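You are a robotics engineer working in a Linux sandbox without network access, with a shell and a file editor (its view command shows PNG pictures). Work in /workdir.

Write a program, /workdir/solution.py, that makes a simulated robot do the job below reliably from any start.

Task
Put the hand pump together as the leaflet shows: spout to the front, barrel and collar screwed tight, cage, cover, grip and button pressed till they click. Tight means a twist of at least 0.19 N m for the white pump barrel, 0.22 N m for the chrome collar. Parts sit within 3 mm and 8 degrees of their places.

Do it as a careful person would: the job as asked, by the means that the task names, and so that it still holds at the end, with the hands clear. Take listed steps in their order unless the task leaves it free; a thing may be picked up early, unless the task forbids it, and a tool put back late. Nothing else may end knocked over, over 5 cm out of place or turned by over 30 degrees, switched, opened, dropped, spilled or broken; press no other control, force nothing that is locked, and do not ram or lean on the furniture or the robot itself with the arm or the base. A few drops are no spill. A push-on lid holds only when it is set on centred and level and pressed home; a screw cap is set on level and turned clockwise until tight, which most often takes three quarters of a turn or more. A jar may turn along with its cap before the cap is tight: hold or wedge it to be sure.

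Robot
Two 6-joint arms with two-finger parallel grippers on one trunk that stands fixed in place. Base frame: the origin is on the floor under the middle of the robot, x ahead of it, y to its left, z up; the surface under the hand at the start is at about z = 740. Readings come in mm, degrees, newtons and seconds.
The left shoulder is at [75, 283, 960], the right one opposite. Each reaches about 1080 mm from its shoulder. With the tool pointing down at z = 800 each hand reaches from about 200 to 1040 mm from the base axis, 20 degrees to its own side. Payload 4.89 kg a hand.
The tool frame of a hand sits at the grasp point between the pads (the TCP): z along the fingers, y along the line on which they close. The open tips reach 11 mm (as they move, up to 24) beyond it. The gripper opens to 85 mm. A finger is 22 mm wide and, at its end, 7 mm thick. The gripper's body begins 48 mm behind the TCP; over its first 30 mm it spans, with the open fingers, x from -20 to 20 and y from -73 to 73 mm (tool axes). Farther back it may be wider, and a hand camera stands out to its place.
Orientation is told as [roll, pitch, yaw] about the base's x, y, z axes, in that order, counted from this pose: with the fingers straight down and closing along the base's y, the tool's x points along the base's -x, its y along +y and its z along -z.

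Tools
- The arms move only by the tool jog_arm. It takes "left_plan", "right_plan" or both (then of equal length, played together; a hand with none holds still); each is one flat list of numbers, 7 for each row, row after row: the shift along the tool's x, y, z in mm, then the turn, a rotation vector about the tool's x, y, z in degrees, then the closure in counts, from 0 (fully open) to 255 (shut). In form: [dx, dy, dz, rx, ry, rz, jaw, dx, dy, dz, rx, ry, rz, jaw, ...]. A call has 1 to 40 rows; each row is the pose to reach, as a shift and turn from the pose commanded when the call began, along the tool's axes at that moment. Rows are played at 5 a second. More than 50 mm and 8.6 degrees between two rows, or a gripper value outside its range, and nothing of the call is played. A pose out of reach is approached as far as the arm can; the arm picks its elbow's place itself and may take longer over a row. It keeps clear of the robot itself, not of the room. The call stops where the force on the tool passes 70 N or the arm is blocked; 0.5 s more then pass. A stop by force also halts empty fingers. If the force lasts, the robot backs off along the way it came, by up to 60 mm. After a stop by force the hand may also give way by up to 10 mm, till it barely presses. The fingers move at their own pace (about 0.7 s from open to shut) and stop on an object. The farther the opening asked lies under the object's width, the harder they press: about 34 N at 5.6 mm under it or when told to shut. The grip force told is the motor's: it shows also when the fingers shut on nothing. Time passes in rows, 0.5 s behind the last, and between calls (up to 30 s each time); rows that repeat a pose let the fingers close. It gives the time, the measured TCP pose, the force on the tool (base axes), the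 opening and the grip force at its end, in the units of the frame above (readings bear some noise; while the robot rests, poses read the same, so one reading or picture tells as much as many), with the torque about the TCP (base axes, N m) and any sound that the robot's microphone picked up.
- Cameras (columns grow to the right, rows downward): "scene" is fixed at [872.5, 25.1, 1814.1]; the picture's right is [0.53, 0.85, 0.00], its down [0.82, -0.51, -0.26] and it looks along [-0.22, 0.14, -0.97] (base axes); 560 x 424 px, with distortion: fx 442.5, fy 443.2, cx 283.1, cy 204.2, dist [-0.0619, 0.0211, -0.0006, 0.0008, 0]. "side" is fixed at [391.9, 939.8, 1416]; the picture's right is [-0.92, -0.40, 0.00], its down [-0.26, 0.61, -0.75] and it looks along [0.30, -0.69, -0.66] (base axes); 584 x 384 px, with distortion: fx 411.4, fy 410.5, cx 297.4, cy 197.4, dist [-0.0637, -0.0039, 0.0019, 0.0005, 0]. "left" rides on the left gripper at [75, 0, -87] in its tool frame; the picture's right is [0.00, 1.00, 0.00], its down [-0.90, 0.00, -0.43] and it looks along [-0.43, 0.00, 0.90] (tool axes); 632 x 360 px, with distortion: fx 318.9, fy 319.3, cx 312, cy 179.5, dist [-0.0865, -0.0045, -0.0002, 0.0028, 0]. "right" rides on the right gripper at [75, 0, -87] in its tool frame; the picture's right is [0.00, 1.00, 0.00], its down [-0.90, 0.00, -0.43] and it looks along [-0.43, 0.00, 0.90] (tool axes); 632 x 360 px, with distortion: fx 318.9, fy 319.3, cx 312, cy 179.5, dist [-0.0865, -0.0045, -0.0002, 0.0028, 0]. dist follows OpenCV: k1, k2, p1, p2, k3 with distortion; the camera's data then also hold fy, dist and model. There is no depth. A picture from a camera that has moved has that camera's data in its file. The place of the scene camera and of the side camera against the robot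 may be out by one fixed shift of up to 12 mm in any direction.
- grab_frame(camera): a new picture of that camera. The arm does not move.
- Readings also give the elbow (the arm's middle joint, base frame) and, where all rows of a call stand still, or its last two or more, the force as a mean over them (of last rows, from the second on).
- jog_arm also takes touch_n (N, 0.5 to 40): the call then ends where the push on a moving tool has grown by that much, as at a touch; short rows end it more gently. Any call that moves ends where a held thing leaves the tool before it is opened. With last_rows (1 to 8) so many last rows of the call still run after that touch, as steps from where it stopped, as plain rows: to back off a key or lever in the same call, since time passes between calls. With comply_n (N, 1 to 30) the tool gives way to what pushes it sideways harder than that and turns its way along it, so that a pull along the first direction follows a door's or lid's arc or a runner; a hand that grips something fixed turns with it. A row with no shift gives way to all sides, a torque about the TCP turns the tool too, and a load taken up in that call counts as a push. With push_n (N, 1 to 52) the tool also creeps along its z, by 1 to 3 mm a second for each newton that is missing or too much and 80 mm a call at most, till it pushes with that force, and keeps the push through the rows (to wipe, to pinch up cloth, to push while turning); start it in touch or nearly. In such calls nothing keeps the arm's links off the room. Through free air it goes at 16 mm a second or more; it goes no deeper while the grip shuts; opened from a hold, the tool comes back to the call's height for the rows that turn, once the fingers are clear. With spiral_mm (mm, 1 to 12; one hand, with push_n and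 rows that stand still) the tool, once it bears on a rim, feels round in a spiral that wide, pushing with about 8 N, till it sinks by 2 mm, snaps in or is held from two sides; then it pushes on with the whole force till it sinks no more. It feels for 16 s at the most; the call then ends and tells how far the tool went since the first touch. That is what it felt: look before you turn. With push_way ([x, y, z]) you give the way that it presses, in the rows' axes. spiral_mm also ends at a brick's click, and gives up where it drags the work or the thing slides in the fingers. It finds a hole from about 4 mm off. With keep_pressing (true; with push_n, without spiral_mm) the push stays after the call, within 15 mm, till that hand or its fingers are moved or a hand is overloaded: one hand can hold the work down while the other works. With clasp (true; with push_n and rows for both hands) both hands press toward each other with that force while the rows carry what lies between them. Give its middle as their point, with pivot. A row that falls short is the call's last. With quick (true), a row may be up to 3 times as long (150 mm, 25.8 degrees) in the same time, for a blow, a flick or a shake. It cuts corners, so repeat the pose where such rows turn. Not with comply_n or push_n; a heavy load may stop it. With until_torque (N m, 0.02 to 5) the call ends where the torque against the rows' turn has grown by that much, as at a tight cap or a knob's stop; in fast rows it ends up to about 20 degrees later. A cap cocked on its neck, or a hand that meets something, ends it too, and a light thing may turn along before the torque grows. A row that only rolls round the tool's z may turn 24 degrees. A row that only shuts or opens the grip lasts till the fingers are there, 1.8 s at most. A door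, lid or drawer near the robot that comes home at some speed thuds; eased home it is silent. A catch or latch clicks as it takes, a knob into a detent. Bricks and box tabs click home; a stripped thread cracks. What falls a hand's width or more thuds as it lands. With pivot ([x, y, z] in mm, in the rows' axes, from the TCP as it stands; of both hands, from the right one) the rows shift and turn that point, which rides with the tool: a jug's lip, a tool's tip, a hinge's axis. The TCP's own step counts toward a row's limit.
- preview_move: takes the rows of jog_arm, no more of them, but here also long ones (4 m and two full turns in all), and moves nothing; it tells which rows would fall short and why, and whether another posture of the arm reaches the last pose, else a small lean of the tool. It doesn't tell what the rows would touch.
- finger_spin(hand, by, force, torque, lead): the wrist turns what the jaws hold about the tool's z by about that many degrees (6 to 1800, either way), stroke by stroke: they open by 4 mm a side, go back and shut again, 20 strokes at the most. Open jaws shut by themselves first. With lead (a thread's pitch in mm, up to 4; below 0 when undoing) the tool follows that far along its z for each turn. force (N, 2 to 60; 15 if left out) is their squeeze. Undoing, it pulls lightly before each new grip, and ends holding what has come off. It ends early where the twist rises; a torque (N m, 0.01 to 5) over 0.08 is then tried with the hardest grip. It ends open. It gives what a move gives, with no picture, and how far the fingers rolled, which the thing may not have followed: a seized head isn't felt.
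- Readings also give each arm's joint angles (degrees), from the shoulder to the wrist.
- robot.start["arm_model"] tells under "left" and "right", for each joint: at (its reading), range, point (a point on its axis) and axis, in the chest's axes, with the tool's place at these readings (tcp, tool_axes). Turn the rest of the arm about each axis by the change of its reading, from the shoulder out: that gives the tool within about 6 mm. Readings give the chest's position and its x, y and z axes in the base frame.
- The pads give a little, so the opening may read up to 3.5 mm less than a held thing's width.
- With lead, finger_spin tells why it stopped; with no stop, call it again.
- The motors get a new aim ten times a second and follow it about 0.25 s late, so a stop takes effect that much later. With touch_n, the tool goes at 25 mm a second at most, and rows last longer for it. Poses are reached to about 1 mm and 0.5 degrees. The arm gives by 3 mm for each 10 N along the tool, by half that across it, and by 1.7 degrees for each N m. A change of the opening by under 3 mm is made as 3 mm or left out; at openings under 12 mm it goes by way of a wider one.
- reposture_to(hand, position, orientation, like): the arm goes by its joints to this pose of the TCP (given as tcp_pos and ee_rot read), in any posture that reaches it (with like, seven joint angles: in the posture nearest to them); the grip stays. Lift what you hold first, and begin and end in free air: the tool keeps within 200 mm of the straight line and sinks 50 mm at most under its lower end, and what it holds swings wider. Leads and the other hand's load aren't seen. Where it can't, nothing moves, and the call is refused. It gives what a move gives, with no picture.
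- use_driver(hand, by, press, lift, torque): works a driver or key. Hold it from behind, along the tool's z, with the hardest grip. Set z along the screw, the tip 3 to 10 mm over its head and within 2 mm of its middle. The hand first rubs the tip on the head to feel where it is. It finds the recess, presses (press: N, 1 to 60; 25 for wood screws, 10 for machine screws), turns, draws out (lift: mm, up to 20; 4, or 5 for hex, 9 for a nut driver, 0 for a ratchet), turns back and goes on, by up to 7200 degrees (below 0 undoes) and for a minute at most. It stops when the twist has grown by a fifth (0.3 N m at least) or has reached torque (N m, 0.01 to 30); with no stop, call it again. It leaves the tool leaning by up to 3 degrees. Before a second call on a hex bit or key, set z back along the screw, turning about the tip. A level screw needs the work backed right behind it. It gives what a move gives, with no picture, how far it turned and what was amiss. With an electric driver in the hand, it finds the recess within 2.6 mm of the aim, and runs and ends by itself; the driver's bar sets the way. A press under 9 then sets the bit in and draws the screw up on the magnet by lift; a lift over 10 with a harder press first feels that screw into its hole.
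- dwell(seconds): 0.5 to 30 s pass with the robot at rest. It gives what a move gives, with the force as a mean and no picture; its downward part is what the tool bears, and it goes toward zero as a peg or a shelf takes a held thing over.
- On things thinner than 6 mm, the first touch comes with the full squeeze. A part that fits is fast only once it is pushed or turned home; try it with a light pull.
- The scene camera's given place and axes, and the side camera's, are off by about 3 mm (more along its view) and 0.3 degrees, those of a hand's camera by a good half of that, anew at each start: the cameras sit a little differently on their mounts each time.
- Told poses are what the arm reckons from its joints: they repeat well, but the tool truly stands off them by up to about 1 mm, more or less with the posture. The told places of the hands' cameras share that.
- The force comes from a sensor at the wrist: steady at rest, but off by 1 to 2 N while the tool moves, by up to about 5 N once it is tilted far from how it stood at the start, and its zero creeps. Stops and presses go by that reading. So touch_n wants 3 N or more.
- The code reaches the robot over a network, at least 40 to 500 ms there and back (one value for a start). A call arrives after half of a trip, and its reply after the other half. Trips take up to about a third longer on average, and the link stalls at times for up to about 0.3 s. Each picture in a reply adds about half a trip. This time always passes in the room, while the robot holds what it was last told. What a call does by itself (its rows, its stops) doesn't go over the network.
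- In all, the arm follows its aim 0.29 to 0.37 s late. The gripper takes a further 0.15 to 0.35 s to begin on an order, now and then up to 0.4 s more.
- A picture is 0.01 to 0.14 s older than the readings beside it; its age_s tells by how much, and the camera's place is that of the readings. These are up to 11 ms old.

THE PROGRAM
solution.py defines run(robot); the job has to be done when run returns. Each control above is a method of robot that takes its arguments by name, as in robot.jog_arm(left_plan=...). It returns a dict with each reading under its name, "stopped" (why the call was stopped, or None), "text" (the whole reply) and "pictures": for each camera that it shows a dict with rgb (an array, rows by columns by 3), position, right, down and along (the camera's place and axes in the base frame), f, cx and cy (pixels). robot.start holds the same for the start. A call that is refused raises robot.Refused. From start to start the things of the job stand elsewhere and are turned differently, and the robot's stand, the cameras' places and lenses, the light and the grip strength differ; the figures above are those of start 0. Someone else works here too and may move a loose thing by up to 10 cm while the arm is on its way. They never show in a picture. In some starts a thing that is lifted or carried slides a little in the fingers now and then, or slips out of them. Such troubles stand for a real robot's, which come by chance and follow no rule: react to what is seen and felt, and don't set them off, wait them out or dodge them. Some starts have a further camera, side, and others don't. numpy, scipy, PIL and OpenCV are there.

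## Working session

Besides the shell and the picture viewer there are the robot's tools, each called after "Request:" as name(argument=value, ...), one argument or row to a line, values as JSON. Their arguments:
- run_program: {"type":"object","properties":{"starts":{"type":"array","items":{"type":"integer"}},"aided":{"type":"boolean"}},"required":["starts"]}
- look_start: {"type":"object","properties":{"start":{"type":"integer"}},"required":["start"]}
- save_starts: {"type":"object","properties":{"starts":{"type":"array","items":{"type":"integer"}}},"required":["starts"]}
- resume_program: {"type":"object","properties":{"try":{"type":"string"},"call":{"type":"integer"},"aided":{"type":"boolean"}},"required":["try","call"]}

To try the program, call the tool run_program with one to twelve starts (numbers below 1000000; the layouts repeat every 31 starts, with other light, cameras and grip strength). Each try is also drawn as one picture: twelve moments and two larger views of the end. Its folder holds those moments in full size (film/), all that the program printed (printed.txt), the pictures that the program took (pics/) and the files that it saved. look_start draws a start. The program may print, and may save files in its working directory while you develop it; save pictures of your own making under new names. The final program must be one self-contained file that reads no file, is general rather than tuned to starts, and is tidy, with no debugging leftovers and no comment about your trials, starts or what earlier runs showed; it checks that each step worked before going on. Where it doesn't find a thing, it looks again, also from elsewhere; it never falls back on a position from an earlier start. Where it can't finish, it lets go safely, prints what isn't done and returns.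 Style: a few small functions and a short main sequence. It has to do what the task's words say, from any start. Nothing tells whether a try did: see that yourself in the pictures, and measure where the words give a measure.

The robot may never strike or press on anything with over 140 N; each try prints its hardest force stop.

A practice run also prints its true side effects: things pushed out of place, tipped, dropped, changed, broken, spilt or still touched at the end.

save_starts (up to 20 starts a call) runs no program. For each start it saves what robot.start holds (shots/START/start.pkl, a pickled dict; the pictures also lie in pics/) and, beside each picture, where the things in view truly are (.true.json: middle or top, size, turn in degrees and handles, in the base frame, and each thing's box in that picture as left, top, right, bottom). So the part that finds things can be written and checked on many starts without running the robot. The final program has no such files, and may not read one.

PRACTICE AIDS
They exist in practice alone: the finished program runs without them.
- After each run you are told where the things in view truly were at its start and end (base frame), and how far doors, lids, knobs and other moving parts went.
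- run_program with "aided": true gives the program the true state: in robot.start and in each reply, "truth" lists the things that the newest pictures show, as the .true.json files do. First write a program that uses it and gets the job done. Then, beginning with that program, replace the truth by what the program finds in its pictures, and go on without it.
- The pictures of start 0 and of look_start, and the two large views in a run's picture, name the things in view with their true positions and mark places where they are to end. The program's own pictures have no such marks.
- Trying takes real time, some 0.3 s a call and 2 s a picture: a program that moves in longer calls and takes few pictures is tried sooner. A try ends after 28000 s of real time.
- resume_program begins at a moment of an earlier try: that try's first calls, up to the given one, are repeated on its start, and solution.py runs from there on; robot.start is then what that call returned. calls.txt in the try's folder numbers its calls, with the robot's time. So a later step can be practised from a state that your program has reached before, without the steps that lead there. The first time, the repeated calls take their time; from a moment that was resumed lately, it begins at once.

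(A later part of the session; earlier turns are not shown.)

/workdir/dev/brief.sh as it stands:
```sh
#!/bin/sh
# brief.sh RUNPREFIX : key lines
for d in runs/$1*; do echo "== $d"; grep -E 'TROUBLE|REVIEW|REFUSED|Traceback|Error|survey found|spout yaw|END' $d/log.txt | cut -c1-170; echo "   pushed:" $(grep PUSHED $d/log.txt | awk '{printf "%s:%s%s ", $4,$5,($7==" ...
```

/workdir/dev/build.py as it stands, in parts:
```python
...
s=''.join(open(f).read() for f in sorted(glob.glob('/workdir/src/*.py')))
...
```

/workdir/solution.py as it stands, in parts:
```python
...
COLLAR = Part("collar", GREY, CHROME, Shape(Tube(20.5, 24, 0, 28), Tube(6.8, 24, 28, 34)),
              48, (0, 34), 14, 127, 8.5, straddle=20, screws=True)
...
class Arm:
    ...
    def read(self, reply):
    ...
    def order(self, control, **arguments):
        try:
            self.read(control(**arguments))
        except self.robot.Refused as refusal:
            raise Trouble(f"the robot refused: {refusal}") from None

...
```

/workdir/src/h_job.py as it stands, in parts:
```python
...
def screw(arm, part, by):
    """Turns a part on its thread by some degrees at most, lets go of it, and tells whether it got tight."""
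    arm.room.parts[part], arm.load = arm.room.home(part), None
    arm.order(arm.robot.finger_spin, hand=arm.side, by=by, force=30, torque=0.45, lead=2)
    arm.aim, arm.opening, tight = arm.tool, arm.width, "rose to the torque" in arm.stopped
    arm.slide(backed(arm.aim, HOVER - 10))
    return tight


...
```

```bash
cd /workdir; awk '/INSTALL button/{f=1} f' runs/083_start18/log.txt | cut -c1-210 | head -80
```

```text
[553 1385s] ==== INSTALL button last jog_arm
[554 1388s]      . jog l 11  [ 818.3 -151.4  831.6] [ -4.2 -11.2 -14.5] F [ 0.7 -0.4  2. ] w 84.8 0.0 tz 0.02 
[556 1393s]      . jog l 18  [ 818.3 -151.6  831.7] [  11.8    1.8 -134.7] F [-0.9 -0.9  2.5] w 84.8 0.0 tz 0.05 
[558 1399s]      . jog l 21  [ 817.9 -151.7  831.8] [-10.8  -5.2  28.2] F [-0.6  0.   1.6] w 84.8 0.1 tz 0.01 
[559 1402s]      . jog l 12  [ 818.1 -151.2  831.1] [ -7.4   9.5 104.5] F [-0.5  0.2  1.7] w 84.8 0.0 tz 0.02 
[560 1402s]   examine 0.66 button at [ 829.1 -160.7  762.8] tilt 0.0 err [ 0.1 -0.7 -0.2] true tilt 0
[560 1402s]   examine 0.66 button at [ 829.1 -160.8  762.8] tilt 0.0 err [ 0.1 -0.8 -0.2] true tilt 0
[560 1402s] located button at [ 829.1 -160.8  762.8] tilt 0.0 err [ 0.1 -0.8 -0.2] true tilt 0
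[560 1402s] pick left button lean 22 tool tilt 23 [-0.2  0.1 26.1]
[561 1410s]      . jog l 18  [ 810.2 -155.6  828.2] [ -0.2 -22.4 -15. ] F [0.6 0.  1.8] w 42.8 0.1 tz 0.0 
[563 1412s]      . jog l 2  [ 818.9 -158.2  804.6] [ -0.2 -22.4 -15. ] F [-0.9  0.6  2.7] w 42.8 0.1 tz -0.03 
[564 1414s]      . jog l 6 {'touch_n': 4} [ 829.  -161.2  782. ] [ -0.2 -22.4 -15. ] F [-0.6 -0.6  2.2] w 42.8 0.1 tz 0.05 
[565 1416s]      . jog l 1  [ 828.9 -161.3  782.3] [ -0.2 -22.4 -15. ] F [-0.3 -0.7  2.1] w 32.0 37.1 tz 0.05 
[566 1417s]      . jog l 1  [ 828.9 -161.3  782.3] [ -0.2 -22.4 -15. ] F [-0.6 -0.8  1.7] w 32.0 37.2 tz 0.06 
[567 1419s]      . jog l 4  [ 828.9 -161.1  817. ] [ -0.2 -22.4 -15. ] F [0.  0.6 1.6] w 20.8 0.1 tz -0.02 stopped in row 4 (left hand): the held thing left the tool; the commanded pose is now the measured one
[567 1419s] !! TROUBLE the button slipped out of the fingers ['pick', 'slide', 'play']
[567 1419s] recover left
[567 1419s] recover right
[567 1419s] ==== INSTALL button last jog_arm
[568 1421s]      . jog l 5  [ 817.7 -152.6  815.4] [-7.3 -9.7  0.6] F [ 0.3 -0.6  2.3] w 84.8 0.1 tz 0.02 
[570 1426s]      . jog l 18  [ 817.7 -152.5  815.1] [  11.8   -1.3 -120. ] F [ 0.5 -0.6  2. ] w 84.8 0.1 tz 0.0 
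[572 1431s]      . jog l 21  [ 817.3 -152.4  815.2] [-11.9  -2.1  42.8] F [-1.   0.3  2.2] w 84.8 0.1 tz 0.01 
[573 1434s]      . jog l 12  [ 817.2 -152.3  815.2] [ -4.7  11.3 119.4] F [0.7 0.2 2. ] w 84.8 0.0 tz -0.03 
[574 1434s]   examine 0.63 button at [ 828.7 -160.2  762.8] tilt 0.0 err [ 0.7  0.8 -0.2] true tilt 0
[574 1434s]   examine 0.61 button at [ 828.5 -160.6  762.8] tilt 0.0 err [ 0.5  0.4 -0.2] true tilt 0
[574 1434s] located button at [ 828.7 -160.2  762.8] tilt 0.0 err [ 0.7  0.8 -0.2] true tilt 0
[574 1434s] pick left button lean 22 tool tilt 23 [ 0.   0.2 26.1]
[575 1445s]      . jog l 21  [ 812.1 -156.5  822.1] [  8.6 -14.5 -42.9] F [0.1 0.2 1.5] w 42.4 0.0 tz 0.01 
[576 1450s]      . jog l 20  [ 809.8 -159.7  828.5] [   0.2   22.6 -179.8] F [0.2 0.1 1.8] w 42.4 0.1 tz -0.01 
[578 1451s]      . jog l 2  [ 818.7 -159.7  805. ] [   0.2   22.6 -179.8] F [-0.1  0.3  1.9] w 42.4 0.1 tz -0.02 
[579 1454s]      . jog l 6 {'touch_n': 4} [ 828.3 -160.7  782.5] [  -0.2   22.4 -179.9] F [-0.1  0.2  2.4] w 42.4 0.0 tz -0.01 
[580 1456s]      . jog l 1  [ 828.3 -160.7  782.5] [  -0.3   22.4 -180. ] F [-0.1  0.   2.6] w 32.4 37.3 tz 0.0 
[581 1457s]      . jog l 1  [ 828.3 -160.7  782.5] [  -0.3   22.4 -180. ] F [-0.1  0.2  2.5] w 32.4 37.4 tz -0.01 
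[582 1458s]      . jog l 4  [ 828.4 -160.7  816.9] [  -0.3   22.4 -180. ] F [-0.2  0.7  0.9] w 32.4 36.9 tz -0.06 
[582 1458s] set_down left [632.  10. 740.] tilt 0
[583 1462s]      . jog l 23  [720.4 -66.3 814.4] [  -1.2    7.5 -101.6] F [-0.4 -0.3  1.2] w 24.1 0.2 tz -0.03 stopped in row 12 (left hand): the held thing left the tool; the commanded pose is now the measured
[583 1462s] !! TROUBLE the button slipped out of the fingers ['set_down', 'travel', 'play']
[583 1462s] recover left
[583 1462s] recover right
[583 1462s] ==== INSTALL button last jog_arm
[584 1464s]      . jog l 4  [718.7 -70.7 817. ] [ -0.1   0.  -90.2] F [0.3 0.2 1.6] w 85.2 0.0 tz 0.0  heard: thud, thud
[586 1468s]      . jog l 18  [718.3 -70.9 817.1] [ 0.   0.1 30.2] F [-0.8  0.   1.4] w 85.2 0.0 tz 0.0 
[588 1473s]      . jog l 16  [718.7 -70.7 817.1] [  0.1   0.  135.1] F [ 0.1 -0.5  1.3] w 85.2 0.0 tz 0.0 
[589 1473s]   examine -0.68 button at [712.9 -72.4 760.6] tilt 23.6 err [326.9 341.6 744.6] true tilt 90
[590 1476s]      . jog l 5  [719.  -71.2 917.2] [  0.1   0.  135. ] F [ 0.6 -1.1  1.4] w 85.2 0.1 tz -0.01 
[592 1481s]      . jog l 22  [690.7 -50.2 913.2] [ -4.3 -11.2 -14.7] F [-0.1 -0.6  2. ] w 85.2 0.1 tz 0.03 
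[594 1485s]      . jog l 14  [664.2 -29.1 901.8] [  22.7   -8.7 -106.6] F [0.4 0.1 2.4] w 85.2 0.1 tz 0.01 
[596 1490s]      . jog l 17  [ 520.1  540.  1060.2] [0.2 0.1 0. ] F [ 0.  -0.8  1.7] w 85.2 0.1 tz 0.0 
[597 1494s]      . jog r 13  [719.  -98.8 971.7] [ 0.2 25.1  0. ] F [ 0.7  0.8 -0.2] w 84.4 0.1 tz 0.01 
[599 1496s]      . jog r 6  [ 720.2 -260.4  968.7] [ 0.  25.6  0.4] F [ 1.4  1.6 -0.1] w 84.4 0.0 tz 0.04 
[601 1499s]      . jog r 6  [ 835.3 -260.   972.6] [-0.1  0.   0. ] F [-0.5  0.1  0.7] w 84.4 0.2 tz -0.02 
[603 1501s]      . jog r 6  [ 835.1 -100.1  972.5] [-0.1  0.   0. ] F [-0.3 -0.7  0.9] w 84.4 0.0 tz -0.01 
[605 1505s]      . jog r 14  [ 519.9 -540.1 1059.7] [-0.2  0.1  0.3] F [0.6 0.2 0.2] w 84.4 0.1 tz -0.01 
[606 1507s]      . jog l 7  [720.8 559.7 968.7] [-0.1 25.6 -0.1] F [-0.9  0.5 -0.2] w 85.2 0.0 tz 0.05 
[608 1510s]      . jog l 6  [720.4 399.6 969.6] [-0.1 25.5 -0.1] F [-0.6 -1.7  0.1] w 85.2 0.1 tz -0.09 
[610 1512s]      . jog l 6  [720.3 239.9 968.8] [-0.1 25.5 -0.1] F [-0.7 -1.1 -0.1] w 85.2 0.1 tz -0.05 
[612 1514s]      . jog l 6  [720.2  79.9 969.2] [-0.1 25.5 -0.1] F [-0.4 -1.3  0.4] w 85.2 0.1 tz -0.1 
[614 1516s]      . jog l 6  [ 799.9   80.  1040. ] [ 0.  -0.2  0. ] F [ 0.2 -0.3  1.1] w 85.2 0.1 tz 0.0 
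[616 1519s]      . jog l 6  [ 799.8  239.9 1040.6] [ 0.  -0.2  0. ] F [-0.7 -0.8  1.5] w 85.2 0.0 tz -0.01 
[617 1519s] survey found 12
[618 1525s]      . jog l 11  [ 519.8  539.7 1060.5] [ 0.   0.1 -0.2] F [ 0.  -0.8  1.2] w 85.2 0.1 tz -0.01 
[619 1529s]      . jog r 14  [721.6 -40.2 969.8] [ 0.2 25.5  0.2] F [ 0.9  0.5 -0.1] w 84.4 0.1 tz -0.03 
[621 1531s]      . jog r 6  [ 720.5 -201.1  969.4] [ 0.2 25.4  0.1] F [ 1.2  0.9 -0.1] w 84.4 0.0 tz 0.0 
[623 1534s]      . jog r 6  [ 835.1 -200.3  973.2] [-0.3  0.1  0.1] F [-0.1 -0.3  0.3] w 84.4 0.1 tz -0.03 
[625 1536s]      . jog r 6  [834.9 -39.9 973.5] [0.1 0.2 0. ] F [-0.1 -0.4  0.7] w 84.4 0.0 tz -0.04 
[627 1540s]      . jog r 15  [ 518.6 -539.4 1059.7] [-0.1  0.  -0.2] F [-0.1  0.5  0.5] w 84.4 0.0 tz -0.01 
[628 1543s]      . jog l 8  [720.1 619.8 969.1] [ 0.1 25.5 -0.1] F [-0.9 -1.4 -0.2] w 85.2 0.1 tz -0.1 
[630 1545s]      . jog l 6  [720.4 460.  969.7] [ 0.1 25.5  0. ] F [ 0.  -0.9  0.8] w 85.2 0.1 tz -0.04 
[632 1547s]      . jog l 6  [720.8 300.1 969.2] [ 0.1 25.5  0. ] F [-0.6 -0.6  0.6] w 85.2 0.1 tz -0.04 
[634 1550s]      . jog l 6  [721.  140.3 969.3] [ 0.1 25.5  0. ] F [ 0.2 -0.3  0.3] w 85.2 0.0 tz -0.01 
[636 1552s]      . jog l 6  [ 800.4  140.6 1040.5] [0.1 0.  0.3] F [ 0.6 -0.6  1.1] w 85.2 0.0 tz 0.01 
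[638 1554s]      . jog l 6  [ 800.2  300.7 1039.7] [ 0.   0.  -0.2] F [ 0.3 -1.   1.3] w 85.2 0.0 tz 0.0 
[639 1554s] survey found 12
[640 1560s]      . jog l 11  [ 519.1  539.5 1059.5] [-0.2  0.   0. ] F [ 0.2 -0.1  1.6] w 85.2 0.0 tz 0.0 
[641 1563s]      . jog r 12  [ 720.  -149.7  969.4] [ 0.1 25.3 -0.2] F [ 0.6  1.2 -0.5] w 84.4 0.1 tz 0.02 
[643 1565s]      . jog r 6  [ 720.5 -310.   969.7] [ 0.1 25.3 -0.1] F [0.5 1.4 0.1] w 84.4 0.1 tz 0.06 
[645 1568s]      . jog r 6  [ 835.  -309.2  973.4] [ 0.   0.1 -0.1] F [-0.6 -0.2  0.3] w 84.4 0.1 tz -0.02 
[647 1570s]      . jog r 6  [ 834.7 -150.1  972.7] [ 0.   0.  -0.1] F [-0.1 -0.2  0.4] w 84.4 0.0 tz -0.02 
[649 1574s]      . jog r 14  [ 520.2 -540.5 1060.3] [-0.1  0.   0.3] F [-0.1  0.4  0.8] w 84.4 0.1 tz -0.01 
[650 1576s]      . jog l 7  [720.3 509.9 968. ] [-0.1 25.5  0.1] F [-0.5 -1.   0.7] w 85.2 0.0 tz -0.05 
```

```bash
cd /workdir; awk '/YAWS before hold/{f=1} /YAWS clamped/{f=0} f' runs/083_start6/log.txt | cut -c1-330 | head -40; echo; grep -n "70 N\|passed\|passes" runs/083_start6/log.txt | cut -c1-250 | head; grep -h "" runs/083_start6/calls.txt | grep -i "70\b.*N\|force stop\|stopped" | grep -v "as much as" | head
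```

```text
[508 1250s] YAWS before hold [100.0, 48.0, -91.0, 25.0]
[509 1255s]      . jog r 19  [710.4 182.3 898.6] [ -0.1 -49.9  -0.7] F [0.9 2.1 0.2] w 40.3 0.0 tz -0.2 
[510 1259s]      . jog r 16 {'touch_n': 5} [750.2 181.3 866.8] [ -0.1 -49.9  -0.7] F [0.  2.6 0.6] w 40.3 0.0 tz -0.25 
[511 1261s]      . jog r 1  [750.1 181.3 866.9] [  0.  -49.9  -0.7] F [-0.2  3.4  0.7] w 23.9 47.6 tz -0.25 
[512 1262s]      . jog r 1  [750.1 181.3 866.9] [  0.  -49.9  -0.7] F [-0.1  3.   0.8] w 23.9 47.6 tz -0.21 
[513 1262s] YAWS held [100.0, 48.0, -91.0, 25.0]
[514 1263s]      . jog l 3  [844.1 180.3 942. ] [0.  0.1 0.2] F [ 0.1 -1.   0.1] w 64.8 0.0 tz 0.02 
[515 1264s]      . jog r 2  [749.2 180.1 868.2] [  0.  -49.7   0.3] F [ 0.9  3.4 -1.7] w 23.9 47.8 tz -0.32 
[515 1264s] tighten collar
[516 1266s]      . jog l 3  [844.  180.3 952.2] [0.  0.1 0.2] F [ 0.5 -0.8 -1.1] w 64.8 0.0 tz 0.02 
[517 1269s]      . jog l 9 {'touch_n': 5} [843.9 180.1 902.5] [0.  0.2 0.2] F [-0.1 -1.1  1.4] w 64.4 0.1 tz 0.02 
[518 1269s] YAWS screw collar 720 [100.0, 48.0, -90.0, 25.0]
[519 1287s]      . fin l 0 {'by': 720, 'force': 30, 'torque': 0.45, 'lead': 2} [844.2 179.9 900.8] [ -0.1   0.1 -78.5] F [ 0.5 -0.5 -0.2] w 70.4 0.1 tz 0.03 the twist at the wrist rose to the torque asked for fingers rolled: 106.0
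[520 1288s]      . jog l 3  [844.1 180.  941.2] [  0.    0.1 -78.5] F [ 0.7 -1.2  0.1] w 70.4 0.1 tz 0.02 
[521 1288s] YAWS screwed True [101.0, 48.0, -90.0, -124.0]
[522 1292s]      . jog l 13  [843.7 180.8 952.5] [0.  0.1 0. ] F [ 0.2 -0.5  0.5] w 64.4 0.1 tz 0.03 
[523 1295s]      . jog l 9 {'touch_n': 5} [844.3 180.6 902. ] [0.  0.1 0. ] F [ 0.9 -1.3  0.6] w 64.4 0.1 tz 0.04 
[524 1297s]      . jog l 1  [844.3 180.5 902.3] [0.  0.1 0. ] F [ 0.7 -1.   0.9] w 47.5 48.2 tz 0.02 
[525 1298s]      . jog l 1  [844.3 180.5 902.3] [0.  0.1 0. ] F [ 0.6 -1.1  0.7] w 47.5 48.2 tz 0.28 
[526 1299s]      . jog l 1  [844.3 180.5 902.3] [ 0.   0.1 -0.3] F [ 0.8 -1.3  0.6] w 47.5 47.4 tz 0.56 
[527 1300s]      . jog l 1  [844.4 180.5 902.2] [ 0.   0.1 -1.3] F [ 1.  -0.8  0.4] w 64.8 0.1 tz 0.03 
[528 1302s]      . jog l 3  [844.2 180.4 942.6] [ 0.   0.1 -1.3] F [ 1.2 -1.8 -0.3] w 64.8 0.0 tz 0.01 
[529 1304s]      . jog r 1  [749.2 180.1 867.8] [  0.  -49.7   0.2] F [ 0.1  3.5 -0.8] w 40.3 0.1 tz -0.35 
[530 1305s]      . jog r 3  [710.4 179.3 899.8] [ -0.1 -50.2   0.3] F [1.1 3.3 0.5] w 40.3 0.1 tz -0.35 

464:[441 1035s]      . jog l 1  [728.  -40.1 776.9] [ -0.1   0.  -22.5] F [-2.5  0.8  6.5] w 16.0 0.1 tz 0.02 stopped in row 1 (left hand): the force on the tool passed its limit at 70 N (the readings are from after the 
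```

```bash
cd /workdir; grep -v "as much as was asked" runs/083_start6/log.txt | grep -n "stopped" | cut -c1-260; sh dev/brief.sh 083 | grep -v "survey found\|spout yaw\|END"
```

```text
415:[418 990s]      . jog l 1  [ 807.7 -117.5  773.8] [ -0.3  -7.5 -56.9] F [ 0.4 -1.  -0.4] w 26.8 0.2 tz 0.02 stopped in row 1 (left hand): the held thing left the tool; the commanded pose is now the measured one
436:[440 1032s]      . jog l 1  [728.  -40.2 773.7] [ -0.1  -0.1 -22.5] F [ 0.5 -0.4  0.7] w 26.8 0.8 tz 0.02 stopped in row 1 (left hand): the held thing left the tool; the commanded pose is now the measured one
437:[441 1035s]      . jog l 1  [728.  -40.1 776.9] [ -0.1   0.  -22.5] F [-2.5  0.8  6.5] w 16.0 0.1 tz 0.02 stopped in row 1 (left hand): the force on the tool passed its limit at 70 N (the readings are from after the 
== runs/083_start14
   pushed: ball:0.8 cage:1.3c barrel:1.7 gasket:1.0 spout:0.8 plunger:0.7 bush:0.9 seal:0.8 collar:1.4 valve:0.6 cover:0.8c grip:1.0c button:2.1c
== runs/083_start18
[567 1419s] !! TROUBLE the button slipped out of the fingers ['pick', 'slide', 'play']
[583 1462s] !! TROUBLE the button slipped out of the fingers ['set_down', 'travel', 'play']
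[705 1654s] !! TROUBLE the button is nowhere to be seen ['locate']
   pushed: ball:-0.1 cage:0.5c barrel:0.7 gasket:0.0 spout:0.0 plunger:-0.1 bush:0.1 seal:-0.1 collar:1.1 valve:-0.3 cover:-0.1c grip:-0.1c
== runs/083_start20
   pushed: ball:-0.6 cage:-0.3c barrel:0.2 gasket:-0.7 spout:-0.6 plunger:-1.0 bush:-0.7 seal:-0.8 collar:-0.3 valve:-0.8 cover:-0.7c grip:-0.8c button:0.3c
== runs/083_start25
   pushed: ball:-0.5 cage:-0.0c barrel:0.3 gasket:-0.6 spout:-0.6 plunger:-0.4 bush:-0.4 seal:-0.5 collar:0.2 valve:-0.6 cover:-0.3c grip:-0.4c button:-0.4c
== runs/083_start26
   pushed: ball:0.7 cage:1.1c barrel:1.2 gasket:0.8 spout:0.8 plunger:0.6 bush:0.4 seal:0.6 collar:1.1 valve:0.6 cover:0.4c grip:0.7c button:0.6c
== runs/083_start28
[232 564s] !! TROUBLE the spout slipped out of the fingers ['seat', 'travel', 'play']
   pushed: ball:0.1 cage:0.7c barrel:1.0 gasket:0.5 spout:0.3 plunger:0.3 bush:0.3 seal:0.0 collar:0.8 valve:-0.1 cover:-0.0c grip:0.3c button:0.2c
== runs/083_start6
[391 936s] !! TROUBLE the fingers did not get the seal ['pick']
[442 1036s] !! TROUBLE the fingers did not get the seal ['pick']
   pushed: ball:0.3 cage:0.5c barrel:1.0 gasket:0.4 spout:0.2 plunger:0.2 bush:0.5 seal:0.3 collar:0.8 valve:-0.0 cover:0.3c grip:0.4c button:0.2c
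== runs/083_start7
[321 774s] !! TROUBLE the fingers did not get the seal ['pick']
[346 833s] !! TROUBLE the fingers met something on their way to the seal ['pick']
   pushed: ball:0.2 cage:0.5c barrel:1.1 gasket:0.3 spout:0.2 plunger:0.1 bush:0.5 seal:0.2 collar:1.1 valve:0.1 cover:0.2c grip:0.2c button:0.1c
```

```bash
cd /workdir; awk '/INSTALL seal/{f=1} /INSTALL collar/{f=0} f' runs/083_start6/log.txt | grep -v examine | cut -c1-200 | sed 's/stopped in row//; s/(left hand): //; s/the force on the tool changed by as much as was asked.*/TOUCH/' | awk 'NR<200' | grep -v "w 8[45]\.[0-9]" | head -90
```

```text
[377 905s] ==== INSTALL seal last jog_arm
[384 922s] located seal at [ 861.  -117.7  750.5] tilt 0.0 err [0.  0.3 0.5] true tilt 0
[384 922s] pick left seal lean 15 tool tilt 15 [ 1.7 -1.  26.2]
[385 928s]      . jog l 20  [ 851.7 -112.   822.3] [ -0.1 -14.8 -29.8] F [ 0.2  0.  -0.4] w 36.0 0.0 tz 0.02 
[387 930s]      . jog l 2  [ 857.4 -115.8  798.3] [ -0.1 -14.8 -29.7] F [-0.4 -0.8 -0.7] w 36.0 0.0 tz 0.05 
[388 932s]      . jog l 6 {'touch_n': 4} [ 862.7 -118.8  773.3] [ -0.1 -14.9 -29.8] F [ 0.  -0.2  3. ] w 36.0 0.1 tz 0.02 
[389 933s]      . jog l 2  [ 862.5 -118.8  775.1] [ -0.1 -14.8 -29.7] F [-0.3  0.  -1.1] w 36.0 0.0 tz 0.03 
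[390 935s]      . jog l 1  [ 862.5 -118.8  775.2] [  0.  -15.3 -29.8] F [-0.4  0.1  0.5] w 17.3 0.2 tz 0.04 
[391 936s]      . jog l 1  [ 862.5 -118.8  775.2] [  0.  -15.3 -29.8] F [-0.4 -0.2  0.3] w 17.3 0.0 tz 0.04 
[391 936s] !! TROUBLE the fingers did not get the seal ['pick']
[391 936s] recover left
[392 937s]      . jog l 1  [ 862.5 -118.8  775.2] [  0.  -15.3 -29.8] F [-0.7 -0.1  0.7] w 25.2 0.0 tz 0.05 
[393 938s]      . jog l 3  [ 854.1 -113.7  813.6] [  0.  -15.3 -29.8] F [ 0.3 -0.9  0. ] w 25.2 0.1 tz 0.05 
[393 938s] recover right
[393 938s] ==== INSTALL seal last jog_arm
[412 978s] located seal at [ 805.3 -113.7  750.5] tilt 0.0 err [0.3 0.3 0.5] true tilt 0
[412 978s] pick left seal lean 8 tool tilt 8 [ 2.5 -4.3 25.7]
[413 983s]      . jog l 14  [ 804.5 -112.6  823.5] [  0.1  -7.3 -57. ] F [ 0.4 -0.9 -0.6] w 36.0 0.1 tz 0.01 
[415 985s]      . jog l 2  [ 806.1 -114.9  798.3] [  0.1  -7.3 -57. ] F [ 0.4 -1.2  0.6] w 36.0 0.1 tz 0.04 
[416 987s]      . jog l 6 {'touch_n': 4} [ 808.  -117.7  772.4] [ -0.2  -7.6 -56.9] F [ 0.2 -0.3  1.5] w 36.0 0.1 tz 0.02 
[417 988s]      . jog l 2  [ 807.7 -117.8  774.5] [ -0.2  -7.6 -57. ] F [ 0.5 -0.3 -0.5] w 36.0 0.0 tz 0.0 
[418 990s]      . jog l 1  [ 807.7 -117.5  773.8] [ -0.3  -7.5 -56.9] F [ 0.4 -1.  -0.4] w 26.8 0.2 tz 0.02  1 the held thing left the tool; the commanded pose is now the me
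[419 991s]      . jog l 1  [ 807.7 -117.5  774.3] [ -0.3  -7.6 -56.9] F [ 0.2 -0.6 -0.4] w 18.4 11.5 tz 0.02 
[420 992s]      . jog l 1  [ 807.7 -117.6  774.3] [ -0.3  -7.6 -56.9] F [ 0.3 -0.8 -0.6] w 18.4 12.0 tz 0.03 
[421 994s]      . jog l 4  [ 807.6 -117.6  809. ] [ -0.3  -7.6 -56.9] F [ 1.1 -0.7  0.3] w 18.4 11.6 tz 0.0 
[421 994s] set_down left [728. -40. 748.] tilt 0
[422 997s]      . jog l 10  [732.  -42.7 809.5] [ -0.1  -7.4 -34.5] F [ 0.6 -0.4  0.1] w 18.4 11.6 tz 0.02 
[423 997s]   hold seal at [728.1 -40.  785.7] tilt 0.2 err [ 0.1 -0.  -0.3] true tilt 0 changed [0. 0. 0. 0. 0. 0.]
[424 999s]      . jog l 3  [731.9 -42.6 787.9] [  0.1  -7.7 -34.6] F [-0.7 -0.4 -0.1] w 18.4 11.6 tz 0.04 
[425 1000s]      . jog l 5 {'touch_n': 4} [731.9 -42.6 774.2] [  0.   -7.6 -34.6] F [ 1.1 -0.7  0.6] w 18.4 12.0 tz 0.02  5 the force on the tool changed by as much as was a
[426 1002s]      . jog l 1  [731.9 -42.6 774.2] [  0.   -7.7 -34.6] F [ 0.9 -0.5  0.5] w 33.1 0.1 tz 0.02 
[427 1003s]      . jog l 3  [727.  -40.1 813.6] [  0.   -7.7 -34.6] F [ 0.7 -0.8 -0.6] w 33.1 0.0 tz 0.02 
[434 1018s] located seal at [727.7 -39.8 750.5] tilt 0.0 err [-0.3  0.2  0.5] true tilt 0
[434 1018s] pick left seal lean 0 tool tilt 0 [ 0.   0.  24.3]
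[435 1024s]      . jog l 19  [727.4 -40.  822.3] [  0.    0.  -22.5] F [ 1.1 -0.4  0.2] w 36.0 0.1 tz 0.03 
[437 1026s]      . jog l 2  [727.4 -39.9 796.9] [  0.    0.  -22.6] F [ 1.4 -1.7 -0.1] w 36.0 0.1 tz 0.02 
[438 1028s]      . jog l 6 {'touch_n': 4} [727.8 -40.1 771.3] [  0.    0.  -22.6] F [ 0.  -0.4  1.1] w 36.0 0.0 tz 0.02  6 the force on the tool changed by as much as was as
[439 1030s]      . jog l 2  [727.9 -40.2 773.2] [  0.    0.  -22.6] F [ 0.5 -0.4  0.7] w 36.0 0.0 tz 0.03 
[440 1032s]      . jog l 1  [728.  -40.2 773.7] [ -0.1  -0.1 -22.5] F [ 0.5 -0.4  0.7] w 26.8 0.8 tz 0.02  1 the held thing left the tool; the commanded pose is now the meas
[441 1035s]      . jog l 1  [728.  -40.1 776.9] [ -0.1   0.  -22.5] F [-2.5  0.8  6.5] w 16.0 0.1 tz 0.02  1 the force on the tool passed its limit at 70 N (the readings are
[442 1036s]      . jog l 1  [727.8 -40.  776.7] [  0.    0.  -22.5] F [-0.2  0.2  4.4] w 16.0 0.1 tz 0.06 
[442 1036s] !! TROUBLE the fingers did not get the seal ['pick']
[442 1036s] recover left
[443 1038s]      . jog l 1  [727.8 -40.  777. ] [  0.    0.  -22.5] F [ 1.3 -0.6 -0.4] w 24.8 0.1 tz 0.04 
[444 1039s]      . jog l 3  [727.8 -39.9 815.8] [  0.    0.  -22.5] F [ 0.5 -0.4 -0.3] w 24.8 0.1 tz 0.01 
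[444 1039s] recover right
[444 1039s] ==== INSTALL seal last jog_arm
[451 1055s] located seal at [727.5 -40.1 750.5] tilt 0.0 err [0.5 0.9 0.5] true tilt 0
[451 1055s] pick left seal lean 0 tool tilt 0 [ 0.   0.  24.3]
[452 1060s]      . jog l 16  [727.5 -40.  821.7] [  0.2  -0.1 -43.5] F [ 1.  -0.2 -0.3] w 36.4 0.0 tz 0.02 
[454 1062s]      . jog l 2  [727.5 -40.  796.7] [  0.2  -0.1 -43.5] F [ 0.3 -1.1  0.8] w 36.4 0.0 tz 0.03 
[455 1064s]      . jog l 6 {'touch_n': 4} [727.7 -40.1 771.3] [  0.2  -0.1 -43.5] F [ 0.5 -0.5  0.5] w 36.4 0.1 tz 0.02  6 the force on the tool changed by as much as was as
[456 1066s]      . jog l 2  [727.9 -40.1 773.2] [  0.2  -0.1 -43.5] F [ 0.  -1.2  0.2] w 36.4 0.1 tz 0.03 
[457 1068s]      . jog l 1  [727.9 -40.1 773.6] [  0.2  -0.1 -44. ] F [ 0.3 -1.6  0.4] w 19.3 11.9 tz 0.02 
[458 1069s]      . jog l 1  [727.9 -40.  773.6] [  0.2  -0.1 -44. ] F [ 0.5 -1.3  0.4] w 19.3 11.5 tz 0.02 
[459 1071s]      . jog l 4  [727.3 -39.8 808.2] [  0.2  -0.1 -44. ] F [-0.2  0.3 -0.4] w 19.3 12.0 tz 0.03 
[459 1071s] seat seal
[460 1077s]      . jog l 25  [844.8 181.1 967.1] [-0.1  0.  -0.1] F [ 0.5 -0.9  0.2] w 19.3 11.4 tz 0.02 
[461 1077s]   hold seal at [844.5 181.1 944. ] tilt 0.1 err [-0.5  1.1 -0. ] true tilt 0 changed [0. 0. 0. 0. 0. 0.]
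[462 1078s]      . jog l 3  [844.  180.9 949.9] [-0.1  0.  -0.1] F [ 1.1 -0.5 -0.6] w 19.3 11.9 tz 0.04 
[463 1080s]      . jog l 13 {'touch_n': 5} [844.7 180.6 944.4] [-0.2 -0.1 -0.1] F [ 0.8 -1.2  0.3] w 23.6 30.5 tz 0.03  5 the force on the tool changed by as much as was ask
[464 1083s]      . jog l 11 {'touch_n': 5} [844.6 180.6 913.7] [-0.1 -0.1 -0.2] F [ 0.6 -0.8  1.4] w 24.8 47.7 tz 0.04  11 the force on the tool changed by as much as was as
[464 1083s] seated seal [ 0.3  0.  -0.9]
[465 1084s]      . jog l 1  [844.6 180.6 913.7] [-0.2 -0.1 -0.1] F [ 1.1 -1.   0.1] w 33.1 0.1 tz 0.03 
[466 1086s]      . jog l 3  [844.2 180.4 954. ] [-0.2 -0.1 -0.1] F [ 0.3  0.2 -0.3] w 33.1 0.1 tz 0.01 
[467 1087s]      . jog l 3  [844.  180.4 964.4] [-0.2 -0.1 -0.1] F [ 1.  -0.9 -1. ] w 15.1 0.0 tz 0.02 
[468 1089s]      . jog l 2  [844.  180.2 952.1] [-0.2 -0.1 -0.2] F [ 0.  -0.6  0.8] w 15.1 0.1 tz 0.01 
[469 1092s]      . jog l 13 {'touch_n': 7} [844.1 180.4 918.6] [-0.1 -0.2 -0.1] F [ 0.3 -1.1  1.3] w 15.1 0.0 tz 0.04  13 the force on the tool changed by as much as was ask
[470 1094s]      . jog l 1  [844.2 180.3 918.6] [ 0.   0.3 -0.1] F [ 0.5 -1.3  0.8] w 25.2 0.0 tz 0.02 
[471 1095s]      . jog l 3  [843.6 180.2 963.7] [ 0.   0.3 -0.2] F [ 0.4 -0.8  0.1] w 25.2 0.1 tz 0.02 
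[471 1095s] PUSHED seal 0.3 clicked False
```

```bash
cd /workdir; awk '/INSTALL seal/{f=1} /INSTALL collar/{f=0} f' runs/083_start7/log.txt | grep -v examine | cut -c1-200 | sed 's/stopped in row//; s/(left hand): //; s/the force on the tool changed by as much as was asked.*/TOUCH/' | awk 'NR<200' | grep -v "w 8[45]\.[0-9]" | head -50
```

```text
[308 746s] ==== INSTALL seal last jog_arm
[314 762s] located seal at [657.2  -6.7 742.5] tilt 0.0 err [ 0.2 -0.7  0.5] true tilt 0
[314 762s] pick left seal lean 0 tool tilt 0 [ 0.   0.  24.3]
[315 767s]      . jog l 16  [657.   -6.7 814.2] [ 0.1 -0.2 63. ] F [ 0.4  0.1 -0.5] w 36.0 0.1 tz 0.01 
[317 768s]      . jog l 2  [656.8  -6.3 789.1] [ 0.   0.1 63. ] F [ 0.  -0.3  0. ] w 36.0 0.0 tz 0.01 
[318 771s]      . jog l 6 {'touch_n': 4} [657.2  -6.5 763.2] [ 0.   0.1 63. ] F [-0.1 -0.2  2.3] w 36.0 0.7 tz 0.02 
[319 772s]      . jog l 2  [657.1  -6.5 764.9] [ 0.   0.1 63. ] F [ 0.2  0.  -0.3] w 36.0 0.0 tz 0.0 
[320 773s]      . jog l 1  [657.1  -6.5 765. ] [-0.1  0.1 63. ] F [ 0.4 -0.1 -0.4] w 17.2 0.1 tz 0.0 
[321 774s]      . jog l 1  [657.1  -6.5 765. ] [-0.1  0.1 63. ] F [ 0.3 -0.3 -0.1] w 17.2 0.1 tz 0.01 
[321 774s] !! TROUBLE the fingers did not get the seal ['pick']
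[321 774s] recover left
[322 776s]      . jog l 1  [657.1  -6.5 765. ] [-0.1  0.1 63. ] F [ 0.4 -0.1  0. ] w 25.2 0.0 tz 0.01 
[323 777s]      . jog l 3  [657.2  -7.2 805. ] [-0.1  0.1 63. ] F [ 0.9  0.2 -0.3] w 25.2 0.1 tz 0.0 
[323 777s] recover right
[323 777s] ==== INSTALL seal last jog_arm
[341 818s] located seal at [625.1  82.  742.5] tilt 0.0 err [ 0.1 -0.   0.5] true tilt 0
[341 818s] pick left seal lean 15 tool tilt 15 [-1.7  1.  26.2]
[342 828s]      . jog l 16  [614.3  82.2 814.2] [  0.1 -15.1   0.1] F [-0.1  0.1 -0.3] w 36.0 0.0 tz -0.01 
[344 830s]      . jog l 2  [620.4  81.9 790.8] [  0.1 -15.2   0.1] F [-0.1  0.2  0.3] w 36.0 0.0 tz 0.0 
[345 832s]      . jog l 6 {'touch_n': 4} [625.2  82.  770.3] [  0.1 -15.2   0.1] F [-0.8 -0.2  0.4] w 36.0 0.0 tz 0.02  6 the force on the tool changed by as much as was ask
[346 833s]      . jog l 3 {'touch_n': 4} [625.1  81.9 770.2] [  0.  -15.3   0.2] F [-0.6 -0.2  0.6] w 36.0 0.1 tz 0.01  3 the force on the tool changed by as much as was ask
[346 833s] !! TROUBLE the fingers met something on their way to the seal ['pick']
[346 833s] recover left
[347 834s]      . jog l 1  [625.1  81.9 770.5] [ -0.2 -14.9   0.2] F [-0.8 -0.9  0.5] w 44.0 0.1 tz 0.04 
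[348 836s]      . jog l 3  [614.6  81.7 808.7] [ -0.2 -14.8   0.2] F [-0.1 -0.2 -0.7] w 44.0 0.0 tz -0.02 
[348 836s] recover right
[348 836s] ==== INSTALL seal last jog_arm
[354 849s] located seal at [625.   82.2 742.5] tilt 0.0 err [0.  0.2 0.5] true tilt 0
[354 849s] pick right seal lean 22 tool tilt 23 [ 0.   1.6 27.2]
[356 865s]      . jog r 19  [604.7  72.5 814.2] [  0.1 -22.6  30. ] F [-0.1 -0.5  0.1] w 36.4 0.0 tz -0.01 
[358 867s]      . jog r 2  [615.6  76.5 790.1] [  0.1 -22.6  30. ] F [-0.2  0.1  0.4] w 36.4 0.0 tz -0.02 
[359 870s]      . jog r 6 {'touch_n': 4} [623.1  81.  765.1] [  0.1 -22.6  30. ] F [-1.2 -0.1  1. ] w 36.4 0.1 tz -0.03  6 (right hand): the force on the tool changed by as much as was a
[360 871s]      . jog r 2  [622.9  81.  767.4] [  0.1 -22.6  30. ] F [-0.8 -0.1  0.9] w 36.4 0.1 tz -0.04 
[361 873s]      . jog r 1  [622.8  81.7 767.6] [  0.1 -22.6  30. ] F [-0.9 -0.4  0.3] w 20.4 11.8 tz -0.02 
[362 874s]      . jog r 1  [622.8  81.7 767.6] [  0.1 -22.6  30. ] F [-0.8 -0.7  0.3] w 20.4 11.7 tz -0.01 
[363 875s]      . jog r 4  [622.9  82.  801.8] [  0.1 -22.6  30. ] F [-0.6 -0.3  0.3] w 20.4 11.4 tz -0.02 
[363 875s] set_down right [594. 166. 740.] tilt 0
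[364 880s]      . jog r 19  [592.8 164.5 802.6] [  0.2 -22.6  34.6] F [-0.4 -0.2  0.4] w 20.4 12.1 tz -0.02 
[365 880s]   hold seal at [594.  165.4 777.5] tilt 0.2 err [ 0.  -0.6  0.5] true tilt 2 changed [0. 0. 0. 0. 0. 0.]
[366 882s]      . jog r 3  [592.8 164.7 781.4] [  0.2 -22.6  34.6] F [-0.8  0.1  0.2] w 20.4 11.2 tz -0.05 
[367 884s]      . jog r 5 {'touch_n': 4} [592.8 164.7 767.6] [ -0.4 -22.4  34.8] F [-0.4 -0.1  1. ] w 20.4 11.2 tz -0.03  5 (right hand): the force on the tool changed by as much as was 
[368 885s]      . jog r 1  [592.8 164.7 767.6] [ -0.4 -22.4  34.8] F [-0.4 -0.1  0.6] w 32.8 0.0 tz -0.02 
[369 886s]      . jog r 3  [579.9 156.8 804. ] [ -0.4 -22.4  34.8] F [-0.5  0.2  0.1] w 32.8 0.1 tz -0.05 
[370 892s]      . jog r 21  [ 519.  -539.4 1060.5] [-0.1 -0.1  0.1] F [0.2 0.  0.6] w 32.8 0.0 tz -0.02 
[377 908s] located seal at [594.8 165.4 742.5] tilt 0.0 err [ 0.8 -0.6  0.5] true tilt 0
[377 908s] pick left seal lean 0 tool tilt 0 [ 0.   0.  24.3]
[378 914s]      . jog l 21  [594.4 165.2 814.1] [ 0.   0.  -6.1] F [-0.3  0.3 -0.5] w 36.0 0.0 tz -0.01 
[380 916s]      . jog l 2  [594.3 164.9 789.6] [ 0.   0.  -6.1] F [-0.3  0.4  0. ] w 36.0 0.1 tz 0.03 
[381 918s]      . jog l 6 {'touch_n': 4} [595.  165.1 763.1] [ 0.   0.  -6.1] F [-0.2  0.4 -0.2] w 36.0 0.2 tz 0.03  6 TOUCH
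[382 919s]      . jog l 2  [595.1 165.2 765. ] [ 0.   0.  -6.1] F [-0.3  0.5 -0.2] w 36.0 0.0 tz 0.0 
```

```bash
cd /workdir; python3 - <<'EOF'
p='src/h_job.py'; s=open(p).read()
a='''    arm.order(arm.robot.finger_spin, hand=arm.side, by=by, force=30, torque=0.45, lead=2)
'''
b='''    arm.order(arm.robot.finger_spin, hand=arm.side, by=by, force=30, torque=0.3 if part is COLLAR else 0.45, lead=2)
'''
assert a in s; open(p,'w').write(s.replace(a,b))
EOF
python3 dev/build.py; awk 'length>135' solution.py | wc -l; python3 -m pyflakes solution.py 2>&1 | head; cp solution.py dev/final_084.py; cp -r src dev/src_084; grep -n "open(\|pickle\|truth\|start [0-9]\|TODO\|debug" solution.py | head
```

```text
1794 lines
0
python3.13: No module named pyflakes
```

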